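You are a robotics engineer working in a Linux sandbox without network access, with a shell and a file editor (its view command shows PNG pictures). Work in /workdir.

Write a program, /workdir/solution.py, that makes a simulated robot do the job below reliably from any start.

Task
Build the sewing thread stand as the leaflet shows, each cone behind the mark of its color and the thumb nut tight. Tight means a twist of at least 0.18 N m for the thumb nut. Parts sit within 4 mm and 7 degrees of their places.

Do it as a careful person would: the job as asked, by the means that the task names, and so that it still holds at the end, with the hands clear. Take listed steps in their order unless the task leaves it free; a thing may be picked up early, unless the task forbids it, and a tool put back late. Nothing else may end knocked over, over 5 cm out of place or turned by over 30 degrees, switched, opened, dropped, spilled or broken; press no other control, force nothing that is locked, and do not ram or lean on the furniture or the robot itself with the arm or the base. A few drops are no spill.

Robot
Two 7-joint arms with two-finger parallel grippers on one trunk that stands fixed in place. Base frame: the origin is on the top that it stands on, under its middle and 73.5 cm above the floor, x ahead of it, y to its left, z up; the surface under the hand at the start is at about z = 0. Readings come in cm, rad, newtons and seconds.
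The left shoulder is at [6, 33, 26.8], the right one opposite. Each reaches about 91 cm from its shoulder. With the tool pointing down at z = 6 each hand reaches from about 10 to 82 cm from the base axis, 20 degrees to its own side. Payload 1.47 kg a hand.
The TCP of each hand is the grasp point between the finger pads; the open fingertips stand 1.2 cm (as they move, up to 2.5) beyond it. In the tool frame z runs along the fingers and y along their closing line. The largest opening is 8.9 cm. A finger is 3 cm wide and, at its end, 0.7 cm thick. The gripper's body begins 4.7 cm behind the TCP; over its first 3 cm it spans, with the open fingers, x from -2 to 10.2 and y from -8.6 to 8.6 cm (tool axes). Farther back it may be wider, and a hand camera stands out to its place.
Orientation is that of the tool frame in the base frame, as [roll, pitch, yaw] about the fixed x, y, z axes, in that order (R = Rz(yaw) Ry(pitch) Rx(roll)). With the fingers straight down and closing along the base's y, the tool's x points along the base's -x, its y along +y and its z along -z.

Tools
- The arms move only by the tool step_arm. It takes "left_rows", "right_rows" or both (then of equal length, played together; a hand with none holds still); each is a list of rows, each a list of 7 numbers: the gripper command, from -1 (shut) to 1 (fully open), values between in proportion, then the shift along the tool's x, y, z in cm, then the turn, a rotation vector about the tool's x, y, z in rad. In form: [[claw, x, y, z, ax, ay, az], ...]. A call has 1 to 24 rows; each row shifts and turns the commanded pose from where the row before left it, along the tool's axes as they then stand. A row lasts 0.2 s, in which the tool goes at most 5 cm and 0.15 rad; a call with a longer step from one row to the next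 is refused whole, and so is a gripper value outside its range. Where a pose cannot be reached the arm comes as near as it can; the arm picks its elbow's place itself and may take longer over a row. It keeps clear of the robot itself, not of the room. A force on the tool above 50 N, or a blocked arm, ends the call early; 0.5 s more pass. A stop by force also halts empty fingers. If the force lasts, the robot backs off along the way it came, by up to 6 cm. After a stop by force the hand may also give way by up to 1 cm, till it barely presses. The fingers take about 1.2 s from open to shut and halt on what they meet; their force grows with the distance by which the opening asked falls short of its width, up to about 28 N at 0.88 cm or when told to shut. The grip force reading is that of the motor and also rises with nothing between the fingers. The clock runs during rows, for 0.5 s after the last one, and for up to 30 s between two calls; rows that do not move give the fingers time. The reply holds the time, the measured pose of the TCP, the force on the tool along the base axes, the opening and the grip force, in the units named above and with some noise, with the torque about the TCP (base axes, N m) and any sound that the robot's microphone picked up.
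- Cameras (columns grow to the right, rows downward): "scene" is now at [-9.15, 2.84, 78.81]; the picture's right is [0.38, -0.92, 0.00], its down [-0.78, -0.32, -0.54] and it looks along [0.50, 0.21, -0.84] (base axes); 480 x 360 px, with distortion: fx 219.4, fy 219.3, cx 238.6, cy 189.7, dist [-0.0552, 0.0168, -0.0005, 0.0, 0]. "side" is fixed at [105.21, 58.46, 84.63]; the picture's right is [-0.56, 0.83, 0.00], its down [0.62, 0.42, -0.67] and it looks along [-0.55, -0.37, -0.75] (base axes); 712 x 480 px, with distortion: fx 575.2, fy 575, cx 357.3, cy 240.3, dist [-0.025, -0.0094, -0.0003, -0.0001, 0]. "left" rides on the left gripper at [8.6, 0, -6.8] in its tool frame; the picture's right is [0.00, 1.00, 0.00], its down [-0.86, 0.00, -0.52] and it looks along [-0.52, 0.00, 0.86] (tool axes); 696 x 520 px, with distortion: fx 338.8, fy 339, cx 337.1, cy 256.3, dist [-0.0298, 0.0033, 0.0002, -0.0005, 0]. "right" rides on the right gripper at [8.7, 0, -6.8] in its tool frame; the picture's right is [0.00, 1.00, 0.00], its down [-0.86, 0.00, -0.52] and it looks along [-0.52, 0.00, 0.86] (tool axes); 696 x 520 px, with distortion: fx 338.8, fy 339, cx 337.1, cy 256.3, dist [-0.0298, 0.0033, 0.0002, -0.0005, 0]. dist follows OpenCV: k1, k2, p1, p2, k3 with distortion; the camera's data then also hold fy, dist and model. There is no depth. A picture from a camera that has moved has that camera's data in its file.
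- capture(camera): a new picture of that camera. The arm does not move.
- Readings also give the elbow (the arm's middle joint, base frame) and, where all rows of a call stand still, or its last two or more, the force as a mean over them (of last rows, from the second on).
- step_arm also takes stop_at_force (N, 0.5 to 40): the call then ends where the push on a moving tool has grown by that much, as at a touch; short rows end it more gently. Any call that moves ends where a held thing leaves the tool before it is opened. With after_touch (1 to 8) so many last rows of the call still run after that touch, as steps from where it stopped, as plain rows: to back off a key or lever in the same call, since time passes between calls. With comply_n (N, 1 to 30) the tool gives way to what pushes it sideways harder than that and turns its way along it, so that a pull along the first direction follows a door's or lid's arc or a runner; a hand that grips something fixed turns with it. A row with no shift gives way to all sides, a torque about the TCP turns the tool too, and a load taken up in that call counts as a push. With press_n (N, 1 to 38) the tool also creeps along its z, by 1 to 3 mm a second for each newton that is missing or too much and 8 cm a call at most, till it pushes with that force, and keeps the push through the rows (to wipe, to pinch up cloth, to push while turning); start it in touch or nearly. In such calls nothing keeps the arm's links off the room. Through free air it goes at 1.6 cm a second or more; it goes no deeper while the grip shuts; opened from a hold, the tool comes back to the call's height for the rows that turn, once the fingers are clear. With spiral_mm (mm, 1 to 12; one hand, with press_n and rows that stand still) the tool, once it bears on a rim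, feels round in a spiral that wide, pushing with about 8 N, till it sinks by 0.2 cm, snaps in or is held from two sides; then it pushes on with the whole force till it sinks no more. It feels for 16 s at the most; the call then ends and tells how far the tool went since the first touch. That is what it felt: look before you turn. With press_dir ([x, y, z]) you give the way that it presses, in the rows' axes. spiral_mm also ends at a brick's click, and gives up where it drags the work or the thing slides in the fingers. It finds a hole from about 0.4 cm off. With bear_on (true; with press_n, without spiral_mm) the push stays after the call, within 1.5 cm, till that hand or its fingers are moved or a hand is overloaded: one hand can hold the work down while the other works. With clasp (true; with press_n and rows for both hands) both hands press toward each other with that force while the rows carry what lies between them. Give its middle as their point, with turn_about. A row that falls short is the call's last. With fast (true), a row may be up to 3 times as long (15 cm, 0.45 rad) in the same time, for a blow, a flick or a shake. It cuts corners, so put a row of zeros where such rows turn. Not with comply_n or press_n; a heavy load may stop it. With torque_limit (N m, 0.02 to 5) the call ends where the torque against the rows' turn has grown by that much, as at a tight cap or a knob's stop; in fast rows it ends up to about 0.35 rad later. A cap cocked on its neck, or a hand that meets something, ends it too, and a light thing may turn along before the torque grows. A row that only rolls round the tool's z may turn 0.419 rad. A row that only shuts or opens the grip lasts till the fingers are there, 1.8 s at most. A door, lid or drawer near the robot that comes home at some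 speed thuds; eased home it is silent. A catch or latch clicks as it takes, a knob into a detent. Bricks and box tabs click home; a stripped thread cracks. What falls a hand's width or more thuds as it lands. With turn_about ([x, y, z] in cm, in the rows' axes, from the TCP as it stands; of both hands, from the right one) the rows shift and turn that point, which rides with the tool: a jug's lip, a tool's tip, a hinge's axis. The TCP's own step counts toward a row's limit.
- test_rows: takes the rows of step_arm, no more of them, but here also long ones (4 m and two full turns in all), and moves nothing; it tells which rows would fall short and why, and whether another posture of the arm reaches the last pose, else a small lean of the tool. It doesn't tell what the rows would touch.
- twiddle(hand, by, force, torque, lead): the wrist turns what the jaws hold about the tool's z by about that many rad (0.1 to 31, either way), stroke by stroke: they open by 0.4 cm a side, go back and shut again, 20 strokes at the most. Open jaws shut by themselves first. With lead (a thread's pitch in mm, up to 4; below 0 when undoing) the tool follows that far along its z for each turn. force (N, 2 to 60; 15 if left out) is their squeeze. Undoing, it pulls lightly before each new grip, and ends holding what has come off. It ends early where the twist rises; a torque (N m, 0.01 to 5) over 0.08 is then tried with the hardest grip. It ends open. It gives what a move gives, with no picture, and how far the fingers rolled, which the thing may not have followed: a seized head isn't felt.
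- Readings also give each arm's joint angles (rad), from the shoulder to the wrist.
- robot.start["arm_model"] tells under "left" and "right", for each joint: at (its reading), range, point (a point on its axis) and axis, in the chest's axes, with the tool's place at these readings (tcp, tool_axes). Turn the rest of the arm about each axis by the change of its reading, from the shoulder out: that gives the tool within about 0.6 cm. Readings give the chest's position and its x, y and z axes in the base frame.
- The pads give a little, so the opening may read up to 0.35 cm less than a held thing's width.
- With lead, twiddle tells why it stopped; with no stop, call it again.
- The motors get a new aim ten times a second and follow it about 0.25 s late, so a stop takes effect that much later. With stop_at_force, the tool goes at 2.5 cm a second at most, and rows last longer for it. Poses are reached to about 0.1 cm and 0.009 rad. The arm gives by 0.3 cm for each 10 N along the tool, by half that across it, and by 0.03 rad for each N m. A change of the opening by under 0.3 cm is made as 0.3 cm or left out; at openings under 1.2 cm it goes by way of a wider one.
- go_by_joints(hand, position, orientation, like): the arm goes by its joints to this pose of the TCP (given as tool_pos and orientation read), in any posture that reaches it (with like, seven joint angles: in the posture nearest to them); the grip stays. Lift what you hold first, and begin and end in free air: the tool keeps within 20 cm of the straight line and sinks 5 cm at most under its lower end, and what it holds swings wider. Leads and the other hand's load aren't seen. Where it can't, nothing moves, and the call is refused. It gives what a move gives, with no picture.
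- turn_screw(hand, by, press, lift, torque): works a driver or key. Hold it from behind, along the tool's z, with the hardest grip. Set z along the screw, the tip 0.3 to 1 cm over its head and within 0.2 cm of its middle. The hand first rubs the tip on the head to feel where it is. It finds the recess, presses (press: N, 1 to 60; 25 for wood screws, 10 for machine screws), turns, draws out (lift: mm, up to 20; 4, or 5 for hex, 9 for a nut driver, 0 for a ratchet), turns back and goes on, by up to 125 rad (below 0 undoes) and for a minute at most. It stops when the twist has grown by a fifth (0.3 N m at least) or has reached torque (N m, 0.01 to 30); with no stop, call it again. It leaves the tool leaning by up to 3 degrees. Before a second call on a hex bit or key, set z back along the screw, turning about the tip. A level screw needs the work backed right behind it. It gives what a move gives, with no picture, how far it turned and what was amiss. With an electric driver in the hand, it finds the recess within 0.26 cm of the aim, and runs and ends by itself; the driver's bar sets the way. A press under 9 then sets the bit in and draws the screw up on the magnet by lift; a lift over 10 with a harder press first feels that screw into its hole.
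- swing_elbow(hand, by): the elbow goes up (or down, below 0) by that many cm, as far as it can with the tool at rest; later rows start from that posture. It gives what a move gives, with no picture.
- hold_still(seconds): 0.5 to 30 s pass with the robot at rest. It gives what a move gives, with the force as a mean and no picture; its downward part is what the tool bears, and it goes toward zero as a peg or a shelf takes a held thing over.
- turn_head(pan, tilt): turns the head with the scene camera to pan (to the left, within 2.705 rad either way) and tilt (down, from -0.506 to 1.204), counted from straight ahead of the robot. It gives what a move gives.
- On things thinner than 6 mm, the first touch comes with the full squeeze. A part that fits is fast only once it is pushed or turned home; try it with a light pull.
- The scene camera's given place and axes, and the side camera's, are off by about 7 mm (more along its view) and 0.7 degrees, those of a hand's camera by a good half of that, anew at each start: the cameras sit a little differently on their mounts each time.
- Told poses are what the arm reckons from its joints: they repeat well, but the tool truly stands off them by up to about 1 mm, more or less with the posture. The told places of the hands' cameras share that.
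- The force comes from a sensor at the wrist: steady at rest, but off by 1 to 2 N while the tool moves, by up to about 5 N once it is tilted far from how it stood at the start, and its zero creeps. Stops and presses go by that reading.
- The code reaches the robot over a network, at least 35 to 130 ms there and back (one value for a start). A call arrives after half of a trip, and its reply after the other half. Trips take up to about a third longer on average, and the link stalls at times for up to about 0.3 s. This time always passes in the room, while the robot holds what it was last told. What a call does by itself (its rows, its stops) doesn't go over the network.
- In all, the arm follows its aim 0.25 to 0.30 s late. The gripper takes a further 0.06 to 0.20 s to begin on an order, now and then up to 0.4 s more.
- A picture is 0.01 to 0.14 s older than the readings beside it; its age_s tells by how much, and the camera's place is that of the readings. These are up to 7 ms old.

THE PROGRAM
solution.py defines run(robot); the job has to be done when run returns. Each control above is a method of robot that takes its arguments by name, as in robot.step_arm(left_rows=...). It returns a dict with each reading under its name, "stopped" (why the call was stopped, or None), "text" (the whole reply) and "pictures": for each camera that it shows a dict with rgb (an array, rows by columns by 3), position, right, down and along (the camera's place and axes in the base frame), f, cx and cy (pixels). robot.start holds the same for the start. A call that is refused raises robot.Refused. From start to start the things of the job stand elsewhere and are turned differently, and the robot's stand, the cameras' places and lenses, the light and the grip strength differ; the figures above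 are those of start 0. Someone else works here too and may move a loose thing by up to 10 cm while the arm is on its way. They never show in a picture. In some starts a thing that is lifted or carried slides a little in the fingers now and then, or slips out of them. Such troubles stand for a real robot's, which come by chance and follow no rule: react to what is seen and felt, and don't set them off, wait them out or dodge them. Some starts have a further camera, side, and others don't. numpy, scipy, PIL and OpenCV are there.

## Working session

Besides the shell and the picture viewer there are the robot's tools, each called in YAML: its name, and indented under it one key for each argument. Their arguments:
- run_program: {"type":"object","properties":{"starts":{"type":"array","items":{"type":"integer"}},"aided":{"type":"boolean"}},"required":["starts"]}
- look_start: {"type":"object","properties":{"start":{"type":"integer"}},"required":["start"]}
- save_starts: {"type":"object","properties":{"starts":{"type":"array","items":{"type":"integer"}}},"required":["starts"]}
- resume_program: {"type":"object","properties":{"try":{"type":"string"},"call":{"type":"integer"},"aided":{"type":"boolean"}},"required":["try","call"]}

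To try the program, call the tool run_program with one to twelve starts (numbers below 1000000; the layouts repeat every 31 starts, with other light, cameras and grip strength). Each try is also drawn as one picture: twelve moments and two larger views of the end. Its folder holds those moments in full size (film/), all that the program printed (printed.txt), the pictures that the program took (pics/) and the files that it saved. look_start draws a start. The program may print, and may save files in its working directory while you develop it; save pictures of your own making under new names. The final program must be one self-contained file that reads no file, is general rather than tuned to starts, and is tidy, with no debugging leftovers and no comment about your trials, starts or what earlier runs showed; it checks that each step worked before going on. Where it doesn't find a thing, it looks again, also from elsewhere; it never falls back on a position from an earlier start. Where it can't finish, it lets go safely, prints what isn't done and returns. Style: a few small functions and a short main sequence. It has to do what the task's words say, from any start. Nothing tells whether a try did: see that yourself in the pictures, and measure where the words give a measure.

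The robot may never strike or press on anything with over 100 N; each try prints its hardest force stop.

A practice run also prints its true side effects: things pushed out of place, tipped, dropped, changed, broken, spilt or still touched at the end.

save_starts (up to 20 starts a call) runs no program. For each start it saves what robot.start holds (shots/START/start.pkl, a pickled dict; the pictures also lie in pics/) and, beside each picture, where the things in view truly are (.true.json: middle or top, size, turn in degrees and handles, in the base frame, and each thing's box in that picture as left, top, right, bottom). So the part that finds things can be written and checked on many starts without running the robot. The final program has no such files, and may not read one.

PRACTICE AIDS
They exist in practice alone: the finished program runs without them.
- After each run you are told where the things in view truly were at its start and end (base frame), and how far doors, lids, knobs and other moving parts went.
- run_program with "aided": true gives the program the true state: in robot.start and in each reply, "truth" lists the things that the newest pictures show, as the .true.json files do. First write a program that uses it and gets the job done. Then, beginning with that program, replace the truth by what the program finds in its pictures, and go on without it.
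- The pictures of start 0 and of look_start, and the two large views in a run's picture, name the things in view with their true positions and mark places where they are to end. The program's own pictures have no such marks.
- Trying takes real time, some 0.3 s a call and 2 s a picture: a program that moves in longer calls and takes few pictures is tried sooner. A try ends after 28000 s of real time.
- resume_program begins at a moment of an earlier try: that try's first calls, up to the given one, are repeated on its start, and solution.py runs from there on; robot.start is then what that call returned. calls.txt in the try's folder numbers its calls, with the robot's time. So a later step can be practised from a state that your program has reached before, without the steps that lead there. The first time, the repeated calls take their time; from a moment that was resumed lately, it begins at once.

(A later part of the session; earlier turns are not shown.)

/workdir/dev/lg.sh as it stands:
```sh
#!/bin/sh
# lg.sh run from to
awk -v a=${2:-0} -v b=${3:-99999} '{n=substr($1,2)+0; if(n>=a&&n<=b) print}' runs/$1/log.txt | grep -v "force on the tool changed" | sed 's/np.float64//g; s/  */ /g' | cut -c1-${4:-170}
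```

run_program:
  starts: [49,50,52,54,56,58,60,64,67,70]
  aided: true

```text
start 49: the program ran to its end; ended at 880 s after 390 calls; force stops 0; side effects: none; picture: runs/018_start49/film.png
truly, at the start (base frame, cm): thread stand foot middle [50.0, 10.5, 2.7], turned -180.0 degrees; mast middle [67.0, 8.5, 8.7], turned -180.0 degrees; spindle middle [34.0, 19.0, 4.9], turned -180.0 degrees; cone holder middle [68.0, 31.7, 1.6], turned 12.0 degrees; red mini cone middle [24.5, 8.5, 4.5], turned -180.0 degrees; spindle middle [29.5, 19.0, 4.9], turned -180.0 degrees; cone holder middle [46.7, 22.8, 2.5], turned -58.0 degrees; yellow mini cone middle [73.4, 10.3, 4.5], turned -125.0 degrees; spindle middle [25.0, 19.0, 4.9], turned -180.0 degrees; cone holder middle [11.1, 13.9, 2.3], turned -95.0 degrees; blue mini cone middle [32.2, 8.5, 4.5], turned -180.0 degrees; guide arm middle [74.5, 23.5, 2.5], turned -180.0 degrees; thumb nut middle [18.0, 22.0, 1.7], turned -180.0 degrees; thread stand leaflet middle [49.8, -11.4, 13.3], turned 177.0 degrees; thread stand parts board middle [50.0, 16.0, 1.6], turned -180.0 degrees
truly, at the end (base frame, cm): thread stand foot middle [50.0, 10.5, 2.7], turned 180.0 degrees; mast middle [50.0, 6.7, 10.1], turned 178.0 degrees; spindle middle [50.1, 12.7, 6.3], turned -166.0 degrees; cone holder middle [58.6, 12.7, 5.3], turned -18.0 degrees; red mini cone middle [58.6, 12.7, 7.8], turned 15.0 degrees; spindle middle [41.5, 12.7, 6.3], turned -150.0 degrees; cone holder middle [50.1, 12.7, 5.3], turned -88.0 degrees; yellow mini cone middle [50.2, 12.7, 7.8], turned 159.0 degrees; spindle middle [58.5, 12.7, 6.3], turned -135.0 degrees; cone holder middle [41.6, 12.7, 5.3], turned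 174.0 degrees; blue mini cone middle [41.6, 12.7, 7.8], turned 165.0 degrees; guide arm middle [50.0, 6.7, 16.2], turned 177.0 degrees; thumb nut middle [50.0, 6.7, 17.4], turned -99.0 degrees; thread stand leaflet middle [49.8, -11.4, 13.3], turned 177.0 degrees; thread stand parts board middle [50.0, 16.0, 1.6], turned 180.0 degrees
[390] The thread stand is built and its thumb nut is tight.

start 50: the program ran to its end; ended at 1087 s after 480 calls; force stops 0; side effects: none; picture: runs/018_start50/film.png
truly, at the start (base frame, cm): thread stand foot middle [49.9, 10.0, 2.7], turned 179.0 degrees; mast middle [66.8, 7.6, 8.7], turned 179.0 degrees; spindle middle [34.1, 18.9, 4.9], turned 179.0 degrees; cone holder middle [85.6, 2.0, 2.3], turned 82.0 degrees; red mini cone middle [24.3, 8.6, 4.5], turned 179.0 degrees; spindle middle [29.6, 19.0, 4.9], turned 179.0 degrees; cone holder middle [69.5, 32.4, 1.6], turned -161.0 degrees; yellow mini cone middle [72.7, 6.2, 4.5], turned 27.0 degrees; spindle middle [25.1, 19.1, 4.9], turned 179.0 degrees; cone holder middle [22.1, 31.6, 1.6], turned -143.0 degrees; blue mini cone middle [32.0, 8.4, 4.5], turned 179.0 degrees; guide arm middle [74.7, 22.4, 2.5], turned 179.0 degrees; thumb nut middle [19.9, 20.1, 1.7], turned -79.0 degrees; thread stand leaflet middle [50.2, -9.9, 13.3], turned -178.0 degrees; thread stand parts board middle [50.0, 15.5, 1.6], turned 179.0 degrees
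truly, at the end (base frame, cm): thread stand foot middle [49.9, 10.0, 2.7], turned 179.0 degrees; mast middle [49.7, 6.2, 10.1], turned -1.0 degrees; spindle middle [49.9, 12.2, 6.3], turned -171.0 degrees; cone holder middle [58.5, 11.9, 5.3], turned 21.0 degrees; red mini cone middle [58.5, 11.9, 7.8], turned 27.0 degrees; spindle middle [41.4, 12.4, 6.3], turned -154.0 degrees; cone holder middle [49.9, 12.3, 5.3], turned 137.0 degrees; yellow mini cone middle [49.9, 12.3, 7.8], turned 40.0 degrees; spindle middle [58.4, 12.0, 6.3], turned -123.0 degrees; cone holder middle [41.4, 12.4, 5.3], turned 30.0 degrees; blue mini cone middle [41.4, 12.3, 7.8], turned 177.0 degrees; guide arm middle [49.8, 6.2, 16.2], turned 179.0 degrees; thumb nut middle [49.7, 6.2, 17.4], turned 10.0 degrees; thread stand leaflet middle [50.2, -9.9, 13.3], turned -178.0 degrees; thread stand parts board middle [50.0, 15.5, 1.6], turned 179.0 degrees
[71] Setback: the mast did not come up.
[184] Setback: the spindle does not sit in its place.
[480] The thread stand is built and its thumb nut is tight.

start 52: the program ran to its end; ended at 920 s after 395 calls; force stops 0; side effects: none; picture: runs/018_start52/film.png
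truly, at the start (base frame, cm): thread stand foot middle [50.0, 10.5, 2.7], turned -180.0 degrees; mast middle [67.0, 8.5, 8.7], turned -180.0 degrees; spindle middle [34.0, 19.0, 4.9], turned -180.0 degrees; cone holder middle [71.0, 31.1, 1.6], turned 62.0 degrees; red mini cone middle [24.5, 8.5, 4.5], turned -180.0 degrees; spindle middle [29.5, 19.0, 4.9], turned -180.0 degrees; cone holder middle [54.0, 21.5, 2.5], turned -76.0 degrees; yellow mini cone middle [83.2, 6.6, 4.5], turned 45.0 degrees; spindle middle [25.0, 19.0, 4.9], turned -180.0 degrees; cone holder middle [36.2, 27.6, 2.5], turned 0.0 degrees; blue mini cone middle [32.2, 8.5, 4.5], turned -180.0 degrees; guide arm middle [74.5, 23.5, 2.5], turned -180.0 degrees; thumb nut middle [18.7, 12.1, 1.7], turned 179.0 degrees; thread stand leaflet middle [47.6, -9.6, 13.3], turned 179.0 degrees; thread stand parts board middle [50.0, 16.0, 1.6], turned -180.0 degrees
truly, at the end (base frame, cm): thread stand foot middle [50.0, 10.5, 2.7], turned 180.0 degrees; mast middle [50.0, 6.7, 10.1], turned 179.0 degrees; spindle middle [50.0, 12.7, 6.3], turned -164.0 degrees; cone holder middle [58.5, 12.7, 5.3], turned 17.0 degrees; red mini cone middle [58.5, 12.7, 7.8], turned 15.0 degrees; spindle middle [41.5, 12.7, 6.3], turned -149.0 degrees; cone holder middle [50.1, 12.7, 5.3], turned -121.0 degrees; yellow mini cone middle [50.1, 12.7, 7.8], turned -30.0 degrees; spindle middle [58.5, 12.7, 6.3], turned -134.0 degrees; cone holder middle [41.6, 12.7, 5.3], turned 165.0 degrees; blue mini cone middle [41.7, 12.8, 7.8], turned 15.0 degrees; guide arm middle [50.0, 6.7, 16.2], turned 179.0 degrees; thumb nut middle [50.0, 6.7, 17.4], turned -102.0 degrees; thread stand leaflet middle [47.6, -9.6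, 13.3], turned 179.0 degrees; thread stand parts board middle [50.0, 16.0, 1.6], turned 180.0 degrees
[395] The thread stand is built and its thumb nut is tight.

start 54: the program ran to its end; ended at 1129 s after 514 calls; force stops 0; side effects: none; picture: runs/018_start54/film.png
truly, at the start (base frame, cm): thread stand foot middle [52.1, 12.6, 2.7], turned -176.0 degrees; mast middle [69.2, 11.7, 8.7], turned -176.0 degrees; spindle middle [35.5, 19.9, 4.9], turned -176.0 degrees; cone holder middle [58.3, 28.9, 2.5], turned 59.0 degrees; red mini cone middle [27.8, 7.5, 4.5], turned -132.0 degrees; spindle middle [31.0, 19.6, 4.9], turned -176.0 degrees; cone holder middle [46.0, 29.3, 2.5], turned 32.0 degrees; yellow mini cone middle [82.3, 10.7, 4.5], turned -150.0 degrees; spindle middle [26.5, 19.3, 4.9], turned -176.0 degrees; cone holder middle [16.8, 15.8, 2.5], turned 149.0 degrees; blue mini cone middle [34.5, 9.3, 4.5], turned -176.0 degrees; guide arm middle [75.6, 27.2, 2.5], turned -176.0 degrees; thumb nut middle [19.4, 21.8, 1.7], turned -176.0 degrees; thread stand leaflet middle [50.4, -11.2, 13.3], turned 177.0 degrees; thread stand parts board middle [51.7, 18.0, 1.6], turned -176.0 degrees
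truly, at the end (base frame, cm): thread stand foot middle [52.1, 12.6, 2.7], turned -176.0 degrees; mast middle [52.3, 8.8, 10.1], turned -176.0 degrees; spindle middle [51.9, 14.7, 6.3], turned -157.0 degrees; cone holder middle [51.9, 14.7, 5.3], turned 18.0 degrees; red mini cone middle [60.5, 15.2, 7.8], turned 96.0 degrees; spindle middle [43.5, 14.1, 6.3], turned -157.0 degrees; cone holder middle [43.5, 14.0, 5.3], turned 110.0 degrees; yellow mini cone middle [52.0, 14.7, 7.8], turned 136.0 degrees; spindle middle [60.4, 15.3, 6.3], turned -129.0 degrees; cone holder middle [60.5, 15.3, 5.3], turned -133.0 degrees; blue mini cone middle [43.5, 14.0, 7.8], turned 23.0 degrees; guide arm middle [52.4, 8.7, 16.2], turned -177.0 degrees; thumb nut middle [52.3, 8.8, 17.4], turned -89.0 degrees; thread stand leaflet middle [50.4, -11.2, 13.3], turned 177.0 degrees; thread stand parts board middle [51.7, 18.0, 1.6], turned -176.0 degrees
[199] Setback: the holder slipped out.
[307] Setback: the cone slipped out.
[514] The thread stand is built and its thumb nut is tight.

start 56: the program ran to its end; ended at 1168 s after 521 calls; force stops 0; side effects: none; picture: runs/018_start56/film.png
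truly, at the start (base frame, cm): thread stand foot middle [50.0, 10.5, 2.7], turned 180.0 degrees; mast middle [67.0, 8.5, 8.7], turned 180.0 degrees; spindle middle [34.0, 19.0, 4.9], turned 180.0 degrees; cone holder middle [57.0, 21.8, 2.5], turned -7.0 degrees; red mini cone middle [19.6, 7.5, 4.5], turned 96.0 degrees; spindle middle [29.5, 19.0, 4.9], turned 180.0 degrees; cone holder middle [82.2, 29.6, 2.1], turned -24.0 degrees; yellow mini cone middle [74.0, 9.4, 4.5], turned -117.0 degrees; spindle middle [25.0, 19.0, 4.9], turned 180.0 degrees; cone holder middle [51.4, 32.0, 1.6], turned -53.0 degrees; blue mini cone middle [32.2, 8.5, 4.5], turned 180.0 degrees; guide arm middle [74.5, 23.5, 2.5], turned 180.0 degrees; thumb nut middle [18.0, 22.0, 1.7], turned 180.0 degrees; thread stand leaflet middle [47.0, -11.3, 13.3], turned 176.0 degrees; thread stand parts board middle [50.0, 16.0, 1.6], turned 180.0 degrees
truly, at the end (base frame, cm): thread stand foot middle [50.0, 10.6, 2.7], turned 180.0 degrees; mast middle [50.0, 6.7, 10.1], turned 178.0 degrees; spindle middle [50.0, 12.7, 6.3], turned -165.0 degrees; cone holder middle [50.1, 12.8, 5.3], turned -53.0 degrees; red mini cone middle [58.6, 12.7, 7.8], turned -159.0 degrees; spindle middle [41.5, 12.7, 6.3], turned -151.0 degrees; cone holder middle [58.6, 12.7, 5.3], turned -158.0 degrees; yellow mini cone middle [50.2, 12.8, 7.8], turned -114.0 degrees; spindle middle [58.5, 12.7, 6.3], turned -135.0 degrees; cone holder middle [41.6, 12.7, 5.3], turned -115.0 degrees; blue mini cone middle [41.6, 12.6, 7.8], turned 15.0 degrees; guide arm middle [50.0, 6.7, 16.2], turned 177.0 degrees; thumb nut middle [50.0, 6.7, 17.4], turned -97.0 degrees; thread stand leaflet middle [47.0, -11.3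, 13.3], turned 176.0 degrees; thread stand parts board middle [50.0, 16.0, 1.6], turned 180.0 degrees
[200] Setback: the holder slipped out.
[312] Setback: the left arm was stopped on its way.
[313] Setback: the cone slipped out.
[521] The thread stand is built and its thumb nut is tight.

start 58: the program ran to its end; ended at 1036 s after 480 calls; force stops 0; side effects: none; picture: runs/018_start58/film.png
truly, at the start (base frame, cm): thread stand foot middle [49.7, 11.8, 2.7], turned -180.0 degrees; mast middle [66.7, 9.9, 8.7], turned -180.0 degrees; spindle middle [33.7, 20.2, 4.9], turned -180.0 degrees; cone holder middle [89.1, 16.4, 2.1], turned -92.0 degrees; red mini cone middle [23.6, 10.9, 4.5], turned 113.0 degrees; spindle middle [29.2, 20.1, 4.9], turned -180.0 degrees; cone holder middle [51.8, 25.8, 2.5], turned -76.0 degrees; yellow mini cone middle [83.9, 9.5, 4.5], turned -8.0 degrees; spindle middle [24.7, 20.1, 4.9], turned -180.0 degrees; cone holder middle [33.9, 27.1, 2.5], turned -172.0 degrees; blue mini cone middle [31.9, 9.7, 4.5], turned -180.0 degrees; guide arm middle [74.1, 25.0, 2.5], turned -180.0 degrees; thumb nut middle [19.5, 19.1, 1.7], turned 58.0 degrees; thread stand leaflet middle [50.3, -9.7, 13.3], turned 170.0 degrees; thread stand parts board middle [49.7, 17.3, 1.6], turned -180.0 degrees
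truly, at the end (base frame, cm): thread stand foot middle [49.7, 11.8, 2.7], turned -180.0 degrees; mast middle [49.8, 8.0, 10.1], turned 180.0 degrees; spindle middle [49.7, 14.0, 6.3], turned -163.0 degrees; cone holder middle [58.2, 14.1, 5.3], turned -165.0 degrees; red mini cone middle [58.2, 14.1, 7.8], turned -84.0 degrees; spindle middle [41.2, 13.9, 6.3], turned -149.0 degrees; cone holder middle [49.7, 14.0, 5.3], turned -120.0 degrees; yellow mini cone middle [49.7, 14.1, 7.8], turned -86.0 degrees; spindle middle [58.2, 14.0, 6.3], turned -15.0 degrees; cone holder middle [41.3, 13.8, 5.3], turned -7.0 degrees; blue mini cone middle [41.2, 13.9, 7.8], turned 16.0 degrees; guide arm middle [49.9, 8.0, 16.2], turned 180.0 degrees; thumb nut middle [49.8, 8.0, 17.4], turned 137.0 degrees; thread stand leaflet middle [50.3, -9.7, 13.3], turned 170.0 degrees; thread stand parts board middle [49.7, 17.3, 1.6], turned -180.0 degrees
[260] Setback: no yellow cone was found.
[480] The thread stand is built and its thumb nut is tight.

start 60: the program ran to its end; ended at 919 s after 402 calls; force stops 0; side effects: none; picture: runs/018_start60/film.png
truly, at the start (base frame, cm): thread stand foot middle [50.9, 20.3, 2.6], turned -76.0 degrees; mast middle [67.0, 8.5, 8.7], turned -180.0 degrees; spindle middle [34.0, 19.0, 4.9], turned -180.0 degrees; cone holder middle [67.9, 18.0, 2.5], turned -65.0 degrees; red mini cone middle [24.5, 8.5, 4.5], turned -180.0 degrees; spindle middle [29.5, 19.0, 4.9], turned -180.0 degrees; cone holder middle [74.3, 31.4, 1.6], turned 146.0 degrees; yellow mini cone middle [84.9, 8.0, 4.5], turned 20.0 degrees; spindle middle [25.0, 19.0, 4.9], turned -180.0 degrees; cone holder middle [23.9, 33.6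, 1.6], turned -82.0 degrees; blue mini cone middle [32.2, 8.5, 4.5], turned -180.0 degrees; guide arm middle [74.5, 23.5, 2.5], turned -180.0 degrees; thumb nut middle [18.0, 22.0, 1.7], turned -180.0 degrees; thread stand leaflet middle [48.8, -9.2, 13.3], turned 179.0 degrees; thread stand parts board middle [50.0, 16.0, 1.6], turned -180.0 degrees
truly, at the end (base frame, cm): thread stand foot middle [50.9, 20.3, 2.6], turned -76.0 degrees; mast middle [54.7, 21.3, 9.9], turned 102.0 degrees; spindle middle [48.8, 19.8, 6.2], turned 0.0 degrees; cone holder middle [48.9, 19.8, 5.2], turned 85.0 degrees; red mini cone middle [46.8, 28.0, 7.5], turned -107.0 degrees; spindle middle [50.9, 11.6, 6.3], turned 14.0 degrees; cone holder middle [50.9, 11.5, 5.3], turned -110.0 degrees; yellow mini cone middle [48.9, 19.9, 7.6], turned 95.0 degrees; spindle middle [46.8, 28.0, 6.1], turned -135.0 degrees; cone holder middle [46.8, 28.0, 5.1], turned -52.0 degrees; blue mini cone middle [50.9, 11.5, 7.8], turned 180.0 degrees; guide arm middle [54.6, 21.4, 16.1], turned 102.0 degrees; thumb nut middle [54.7, 21.4, 17.3], turned 112.0 degrees; thread stand parts board middle [50.0, 16.0, 1.6], turned -180.0 degrees; thread stand leaflet middle [48.8, -9.2, 13.3], turned 179.0 degrees
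[402] The thread stand is built and its thumb nut is tight.

start 64: the program ran to its end; ended at 899 s after 390 calls; force stops 0; side effects: none; picture: runs/018_start64/film.png
truly, at the start (base frame, cm): thread stand foot middle [51.5, 9.4, 2.7], turned 180.0 degrees; mast middle [68.5, 7.3, 8.7], turned 180.0 degrees; spindle middle [35.6, 17.9, 4.9], turned 180.0 degrees; cone holder middle [67.8, 33.1, 1.6], turned 88.0 degrees; red mini cone middle [26.0, 7.4, 4.5], turned 180.0 degrees; spindle middle [31.1, 17.9, 4.9], turned 180.0 degrees; cone holder middle [36.4, 32.6, 1.6], turned 171.0 degrees; yellow mini cone middle [75.5, 7.2, 4.5], turned 180.0 degrees; spindle middle [26.6, 17.9, 4.9], turned 180.0 degrees; cone holder middle [18.3, 9.0, 2.5], turned -115.0 degrees; blue mini cone middle [35.3, 6.7, 4.5], turned 175.0 degrees; guide arm middle [76.1, 22.2, 2.5], turned 180.0 degrees; thumb nut middle [19.6, 20.9, 1.7], turned 180.0 degrees; thread stand leaflet middle [49.0, -10.2, 13.3], turned -179.0 degrees; thread stand parts board middle [51.5, 14.8, 1.6], turned 180.0 degrees
truly, at the end (base frame, cm): thread stand foot middle [51.5, 9.4, 2.7], turned 180.0 degrees; mast middle [51.5, 5.5, 10.1], turned 178.0 degrees; spindle middle [51.5, 11.5, 6.3], turned -166.0 degrees; cone holder middle [60.0, 11.4, 5.3], turned 57.0 degrees; red mini cone middle [60.1, 11.4, 7.8], turned 14.0 degrees; spindle middle [43.0, 11.5, 6.3], turned -138.0 degrees; cone holder middle [51.5, 11.5, 5.3], turned 140.0 degrees; yellow mini cone middle [51.5, 11.5, 7.8], turned 104.0 degrees; spindle middle [60.0, 11.5, 6.3], turned -120.0 degrees; cone holder middle [43.1, 11.5, 5.3], turned -127.0 degrees; blue mini cone middle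 [43.1, 11.4, 7.8], turned 26.0 degrees; guide arm middle [51.6, 5.5, 16.2], turned 178.0 degrees; thumb nut middle [51.5, 5.5, 17.4], turned -96.0 degrees; thread stand leaflet middle [49.0, -10.2, 13.3], turned -179.0 degrees; thread stand parts board middle [51.5, 14.8, 1.6], turned 180.0 degrees
[390] The thread stand is built and its thumb nut is tight.

start 67: the program ran to its end; ended at 1031 s after 461 calls; force stops 0; side effects: none; picture: runs/018_start67/film.png
truly, at the start (base frame, cm): thread stand foot middle [50.0, 10.6, 2.7], turned -180.0 degrees; mast middle [67.0, 8.5, 8.7], turned -180.0 degrees; spindle middle [34.0, 19.0, 4.9], turned -180.0 degrees; cone holder middle [75.9, 32.4, 1.6], turned 165.0 degrees; red mini cone middle [26.0, 8.5, 4.5], turned 176.0 degrees; spindle middle [29.5, 19.0, 4.9], turned -180.0 degrees; cone holder middle [50.7, 29.7, 2.1], turned -108.0 degrees; yellow mini cone middle [74.0, 8.5, 4.5], turned -180.0 degrees; spindle middle [25.0, 19.0, 4.9], turned -180.0 degrees; cone holder middle [32.9, 31.7, 1.6], turned -14.0 degrees; blue mini cone middle [33.3, 8.6, 4.5], turned 94.0 degrees; guide arm middle [74.5, 23.5, 2.5], turned -180.0 degrees; thumb nut middle [19.2, 10.7, 1.7], turned 35.0 degrees; thread stand leaflet middle [52.5, -11.8, 13.3], turned 174.0 degrees; thread stand parts board middle [50.0, 16.0, 1.6], turned -180.0 degrees
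truly, at the end (base frame, cm): thread stand foot middle [50.0, 10.6, 2.7], turned -180.0 degrees; mast middle [50.0, 6.7, 10.1], turned 179.0 degrees; spindle middle [50.0, 12.7, 6.3], turned -164.0 degrees; cone holder middle [58.5, 12.7, 5.3], turned 155.0 degrees; red mini cone middle [58.5, 12.8, 7.8], turned 52.0 degrees; spindle middle [41.5, 12.7, 6.3], turned -150.0 degrees; cone holder middle [50.1, 12.7, 5.3], turned 12.0 degrees; yellow mini cone middle [50.1, 12.7, 7.8], turned 120.0 degrees; spindle middle [58.5, 12.8, 6.3], turned 73.0 degrees; cone holder middle [41.5, 12.8, 5.3], turned 142.0 degrees; blue mini cone middle [41.5, 12.7, 7.8], turned 94.0 degrees; guide arm middle [50.0, 6.7, 16.2], turned 178.0 degrees; thumb nut middle [50.0, 6.7, 17.4], turned 46.0 degrees; thread stand leaflet middle [52.5, -11.8, 13.3], turned 174.0 degrees; thread stand parts board middle [50.0, 16.0, 1.6], turned -180.0 degrees
[147] Setback: the spindle slipped out.
[461] The thread stand is built and its thumb nut is tight.

start 70: the program ran to its end; ended at 3392 s after 1683 calls; force stops 0; side effects: none; picture: runs/018_start70/film.png
truly, at the start (base frame, cm): thread stand foot middle [48.9, 11.6, 2.7], turned -3.0 degrees; mast middle [67.5, 7.6, 8.7], turned 180.0 degrees; spindle middle [34.6, 18.3, 4.9], turned 180.0 degrees; cone holder middle [83.5, 31.8, 1.6], turned -72.0 degrees; red mini cone middle [25.0, 7.9, 4.5], turned 180.0 degrees; spindle middle [30.1, 18.3, 4.9], turned 180.0 degrees; cone holder middle [59.9, 24.5, 2.5], turned -155.0 degrees; yellow mini cone middle [74.5, 7.6, 4.5], turned 180.0 degrees; spindle middle [25.6, 18.4, 4.9], turned 180.0 degrees; cone holder middle [29.1, 30.5, 1.6],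 turned -100.0 degrees; blue mini cone middle [32.7, 7.8, 4.5], turned 180.0 degrees; guide arm middle [75.1, 22.6, 2.5], turned 180.0 degrees; thumb nut middle [17.5, 19.5, 1.7], turned -11.0 degrees; thread stand leaflet middle [49.0, -10.3, 13.3], turned 175.0 degrees; thread stand parts board middle [50.5, 15.2, 1.6], turned 180.0 degrees
truly, at the end (base frame, cm): thread stand foot middle [48.9, 11.6, 2.7], turned -3.0 degrees; mast middle [49.1, 15.4, 10.1], turned 177.0 degrees; spindle middle [48.8, 9.4, 6.3], turned 14.0 degrees; cone holder middle [40.3, 9.8, 5.3], turned -167.0 degrees; red mini cone middle [40.3, 9.8, 7.8], turned 176.0 degrees; spindle middle [57.3, 9.0, 6.3], turned 26.0 degrees; cone holder middle [48.8, 9.5, 5.3], turned -39.0 degrees; yellow mini cone middle [48.8, 9.5, 7.8], turned -94.0 degrees; spindle middle [40.3, 9.8, 6.3], turned 27.0 degrees; cone holder middle [57.3, 9.0, 5.3], turned -133.0 degrees; blue mini cone middle [57.3, 8.9, 7.8], turned -153.0 degrees; guide arm middle [75.1, 22.6, 2.5], turned 180.0 degrees; thumb nut middle [17.5, 19.5, 1.7], turned -11.0 degrees; thread stand leaflet middle [49.0, -10.3, 13.3], turned 175.0 degrees; thread stand parts board middle [50.5, 15.2, 1.6], turned 180.0 degrees
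[197] Setback: the holder is not where it was.
[316] Setback: the holder is not seen in the hand.
[591] Setback: no guide was found.
[747] Setback: no guide was found.
[902] Setback: no guide was found.
[1064] Setback: no guide was found.
[1219] Setback: no guide was found.
[1302] Setback: the fingers did not close on the guide.
[1475] Setback: no guide was found.
[1528] Setback: the fingers did not close on the guide.
[1598] Setback: the fingers did not close on the guide.
[1681] Setback: the fingers did not close on the guide.
[1683] Not done: the guide is not fitted; the nut is not fitted; the stand is not known to be tight and whole.
```

```bash
cd /workdir && dev/lg.sh 018_start70 0 70 260 | head -30; dev/lg.sh 018_start70 180 600 220 | grep -v -E 'find (leaflet|board)|centre|slow|place |sight|lower|taken|grip v|foot v' | head -70
```

```text
[30 36s] find foot 1 [([48.9, 9.5, 1.7], 0, (1.0))]
[30 36s] calib [8.264, -0.323, -6.187, -0.426, -0.422, 1.537] err(mm) [-0.9 -0.9 1.8] tilt 0.4/0 [1. 0.88 0.3 0.89 0.94 0.9 0.89 0.93 1. ]
[30 36s] find leaflet 1 [([49.7, -0.7, 0.6], 61, (0.97))]
[30 36s] find board 1 [([50.5, 15.2, 0.0], 0, (0.68))]
[30 36s] find cone 3 [([32.6, 7.9, 1.1], 0, (0.9)), ([24.6, 7.9, 1.0], 2, (0.86)), ([74.2, 7.2, 1.0], 2, (0.82))]
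[30 36s] find guide 1 []
[30 36s] find mast 1 [([67.4, 7.5, 1.1], 0, (0.74))]
[30 36s] find holder 3 [([59.8, 24.4, 1.1], 0, (0.93)), ([29.2, 30.5, 0.4], 0, (0.9)), ([83.5, 31.7, 0.1], 0, (0.89))]
[30 36s] find nut 1 [([17.4, 19.6, 1.2], 2, (0.91))]
[30 36s] find spindle 3 [([29.8, 18.4, 1.0], 1, (0.74)), ([34.2, 18.4, 1.0], 2, (0.69)), ([25.5, 18.5, 1.0], 0, (0.62))]
[59 108s] calib [8.302, -0.383, -6.03, -0.429, -0.422, 1.537] err(mm) [-0.8 -1.3 0.1] tilt 0.0/0 [0.99 0.88 0.3 0.91 0.95 0.87 0.85 0.92 1. 0.88 0.89 0.92 0.89 0.93 0.91]
[59 108s] TAKE left mast [67.34 7.47 0.94] grip 0 open 4.9 hand 0 tilt 0 lean 0 head -1
[64 123s] sight v16 mast sup 0.93 moved [0.34 1.06 0.09 0.33 0.32 0.01] err(mm) [-0.7 -0.6 -0.5] tilt 0.5/0
[67 128s] sight v17 mast sup 0.86 moved [ 0.13 -0.42 -0.3 0.07 -0.08 -0.1 ] err(mm) [-0.7 -1.1 -0.8] tilt 0.5/0
[69 132s] taken gap 2.88
[70 136s] PUT mast [49.05 15.39 2.31] tilt 0 hand 0
[188 367s] TAKE left holder [83.5 31.69 0.01] grip 0 open 4.5 hand 25 tilt 0 lean 25 head 0
[197 381s] PRINT Setback: the holder is not where it was. (sup 0.00 v37)
[226 418s] loose v38 c[33, 8, 5] c[25, 8, 5] c[74, 7, 5] h[29, 31, 2] n[17, 20, 2] missing ['guide', 'holder']
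[226 418s] fallen guide v38 [([89.5, 28.1, 8.7], 66, 0.16), ([48.6, 25.5, 2.3], 14, 0.15)]
[229 451s] fallen guide v47 [([87.7, 29.1, 8.6], 59, 0.24), ([88.8, 29.0, 7.8], 89, 0.18), ([87.3, 28.8, 7.9], 52, 0.16), ([87.2, 29.2, 9.6], 46, 0.16)]
[229 451s] fallen guide v47 []
[229 451s] HUNT guide v38 []
[229 451s] fallen holder v38 [([91.5, 31.4, 1.7], 0, 0.73), ([91.3, 31.2, 2.2], 0, 0.72), ([91.4, 31.3, 1.9], 1, 0.72), ([90.4, 30.3, 3.9], 3, 0.5)]
[233 482s] fallen holder v48 [([91.4, 31.4, 1.8], 0, 0.93), ([91.4, 31.5, 1.9], 0, 0.92), ([91.4, 31.4, 1.8], 0, 0.91), ([91.5, 31.4, 1.6], 0, 0.9)]
[233 482s] fallen holder v48 [([91.4, 31.4, 1.7], 0, 0.93), ([91.4, 31.4, 1.7], 0, 0.93), ([91.4, 31.4, 1.7], 0, 0.93), ([91.4, 31.4, 1.7], 0, 0.93)]
[233 482s] HUNT holder v38 [([91.4, 31.4, 1.8], 'err(mm) [-1. -1.6 2.3] tilt 0.2/0')]
[255 514s] loose v49 c[33, 8, 5] c[25, 8, 5] c[74, 7, 5] h[29, 31, 2] n[17, 20, 2] h[92, 31, 2] missing ['guide']
[255 514s] fallen guide v49 [([51.9, 25.7, 2.3], 19, 0.14), ([47.5, 25.6, 2.6], 8, 0.13)]
[255 514s] HUNT guide v49 []
[270 563s] loose v56 c[33, 8, 5] c[25, 8, 5] c[74, 7, 5] h[29, 31, 2] n[18, 20, 2] h[92, 31, 2] missing ['guide']
[270 563s] fallen guide v56 [([44.2, 25.0, 2.6], 50, 0.41), ([50.5, 4.3, 2.2], 15, 0.31)]
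[284 603s] fallen guide v61 [([43.2, 25.0, 9.5], 45, 0.33), ([41.0, 25.2, 9.3], 46, 0.32), ([42.4, 24.9, 9.4], 45, 0.31), ([44.3, 24.2, 9.9], 45, 0.29)]
[284 603s] fallen guide v61 [([43.3, 25.0, 9.5], 45, 0.34), ([43.3, 25.0, 9.5], 45, 0.34), ([43.3, 25.0, 9.5], 45, 0.34), ([43.3, 25.0, 9.5], 45, 0.34)]
[299 628s] fallen guide v64 [([51.1, 0.8, 8.3], 54, 0.24), ([50.3, 4.5, 2.1], 57, 0.15), ([51.2, 1.3, 7.8], 58, 0.12)]
[299 628s] fallen guide v64 []
[299 628s] HUNT guide v56 []
[299 628s] TAKE left holder [29.28 30.68 0.28] grip 0 open 4.5 hand 21 tilt 7 lean 25 head 118
[314 669s] PUT holder [57.32 8.94 3.76] tilt 0 hand 25
[316 670s] PRINT Setback: the holder is not seen in the hand. (sup 0.41 v69)
[319 677s] PUT holder [56.67 23.17 1.31] tilt 0 hand 25
[352 727s] loose v70 c[33, 8, 5] c[25, 8, 5] c[74, 7, 4] n[17, 20, 2] h[91, 31, 2] h[57, 23, 3] missing ['guide']
[352 727s] fallen guide v70 [([71.2, 3.6, 2.9], 69, 0.21), ([70.9, 3.7, 3.2], 68, 0.2), ([65.0, 3.4, 2.3], 112, 0.2), ([65.9, 3.6, 2.6], 68, 0.2)]
[366 776s] fallen guide v79 [([73.8, 3.3, 2.6], 105, 0.28), ([73.7, 3.1, 2.0], 105, 0.26), ([71.2, 3.3, 1.9], 94, 0.22), ([71.1, 3.8, 2.4], 59, 0.16)]
[366 776s] fallen guide v79 []
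[381 802s] fallen guide v82 [([64.6, 3.2, 1.4], 121, 0.22), ([65.0, 3.7, 2.2], 122, 0.21), ([66.9, 2.9, 1.2], 93, 0.19)]
[381 802s] fallen guide v82 []
[396 827s] fallen guide v85 [([52.7, 24.5, 10.0], 42, 0.31), ([53.4, 23.8, 9.5], 42, 0.29), ([51.8, 24.6, 9.0], 42, 0.27), ([49.8, 24.7, 8.9], 42, 0.26)]
[396 827s] fallen guide v85 [([52.7, 24.4, 10.0], 42, 0.31), ([52.7, 24.5, 10.0], 42, 0.31), ([52.7, 24.5, 10.0], 42, 0.31), ([52.7, 24.5, 10.0], 42, 0.31)]
[396 827s] HUNT guide v70 []
[421 864s] loose v88 c[33, 8, 5] c[25, 8, 5] c[74, 7, 4] n[17, 20, 2] h[92, 31, 2] h[57, 23, 3] missing ['guide']
[421 864s] fallen guide v88 [([46.7, 26.1, 2.4], 70, 0.26), ([46.8, 25.9, 2.2], 59, 0.17)]
[435 911s] fallen guide v96 [([44.5, 25.0, 9.1], 44, 0.31), ([43.4, 25.7, 9.6], 44, 0.31), ([45.7, 28.2, 9.8], 42, 0.3), ([44.3, 24.9, 9.1], 43, 0.3)]
[435 911s] fallen guide v96 [([44.5, 24.9, 9.1], 43, 0.3), ([43.3, 24.8, 9.0], 46, 0.17), ([44.2, 24.6, 9.0], 43, 0.16), ([44.4, 24.6, 9.1], 45, 0.07)]
[435 911s] HUNT guide v88 []
[440 924s] swing off [ 0.01 0.06 -0.01 -0. 0. -0.01] [-0.25 -0. 0.24 0. 0.02 -0. -0.02]
[451 939s] loose v99 c[33, 8, 5] c[25, 8, 4] c[74, 7, 4] n[18, 20, 2] h[92, 31, 2] h[57, 23, 3] missing ['guide']
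[451 939s] fallen guide v99 []
[451 939s] HUNT guide v99 []
[451 939s] TAKE left holder [56.75 22.9 1.33] grip 0 open 4.5 hand 25 tilt 1 lean 25 head -91
[465 998s] PUT holder [57.32 8.9 3.8 ] tilt 0 hand 25
[479 1022s] TAKE left holder [91.55 31.39 0.21] grip 0 open 4.5 hand 45 tilt 0 lean 45 head 18
[493 1057s] carry off [ 0.08 0.01 0.26 0. -0. -0. ] [-0.94 -0.17 0.78 -0.04 0.27 0.37 -0.17] [ -0.02 -12.05 -2.16]
[494 1059s] carry off [ 0.04 0. -0.03 0. 0. 0. ] [-1.01 -0.15 0.95 -0.02 0.18 0.27 -0.09] [-0.87 -8.65 -1.24]
[494 1059s] PUT holder [40.16 9.97 3.73] tilt 0 hand 45
[506 1081s] TAKE left cone yellow [74.34 7.48 0.84] grip 0 open 5.8 hand 19 tilt 1 lean 20 head -45
[519 1105s] PUT cone [48.75 9.34 4.22] tilt 0 hand 19
[532 1128s] TAKE left cone blue [32.73 7.86 1.11] grip 0 open 5.8 hand 21 tilt 1 lean 20 head 45
[546 1152s] PUT cone [57.26 8.9 4.22] tilt 0 hand 20
[564 1179s] TAKE left cone red [25.07 7.97 0.85] grip 0 open 5.8 hand 20 tilt 0 lean 20 head 60
[577 1202s] PUT cone [40.16 9.97 4.21] tilt 0 hand 20
[591 1226s] PRINT Setback: no guide was found. (sup 0.99 v124)
```

```bash
cd /workdir && cat dev/v.py dev/z.py; python dev/v.py raw 3 018_start70:1,2,3,4,5,6,7,8,9
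```

```text
# v.py [raw] cols run:n,n,.. run:n..
exec(open('/workdir/dev/off.py').read())
a=sys.argv[1:]; raw=a[0]=='raw'; a=a[raw:]; cols=int(a[0]); ims=[]
for s in a[1:]:
    run,ns=s.split(':')
    for n in ns.split(','):
        v=vload(run,int(n)); im=draw(v,[] if raw else v.things[4:]); cv2.putText(im,run+' v'+n,(5,15),0,.5,(0,0,255),1); ims.append(im)
while len(ims)%cols: ims.append(0*ims[0])
cv2.imwrite('/workdir/pics/v.png',np.vstack([np.hstack(ims[i:i+cols]) for i in range(0,len(ims),cols)]))
# z.py run:n:name[:r] ... zoomed crops at the true place (raw above, model below)
exec(open('/workdir/dev/off.py').read())
ims=[]
for s in sys.argv[1:]:
    run,n,name,*r=s.split(':'); r=int(r[0]) if r else 110
    v=vload(run,int(n)); t=min([t for t in v.things if t.name==name],key=lambda t:norm(middle(t)-v.tool[:3,3]))
    others=[x for x in v.things if x is not t]
    T=[x for x in v.truth if {'cone':'mini'}.get(name,name) in x['name']]
    if T:
        x=min(T,key=lambda x:norm(middle(t)-x['centre'])); t.pose=shift(*(x['centre']-middle(t)))@t.pose
    print(s,support(t.shape,t.pose,[v],others),step_of(t.pose))
    ims.append(np.vstack([cv2.resize(draw(v,th,6,crop=(middle(t),r)),(500,500),interpolation=cv2.INTER_AREA) for th in ([],[t])]))
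cv2.imwrite('/workdir/pics/z.png',np.hstack(ims))
```

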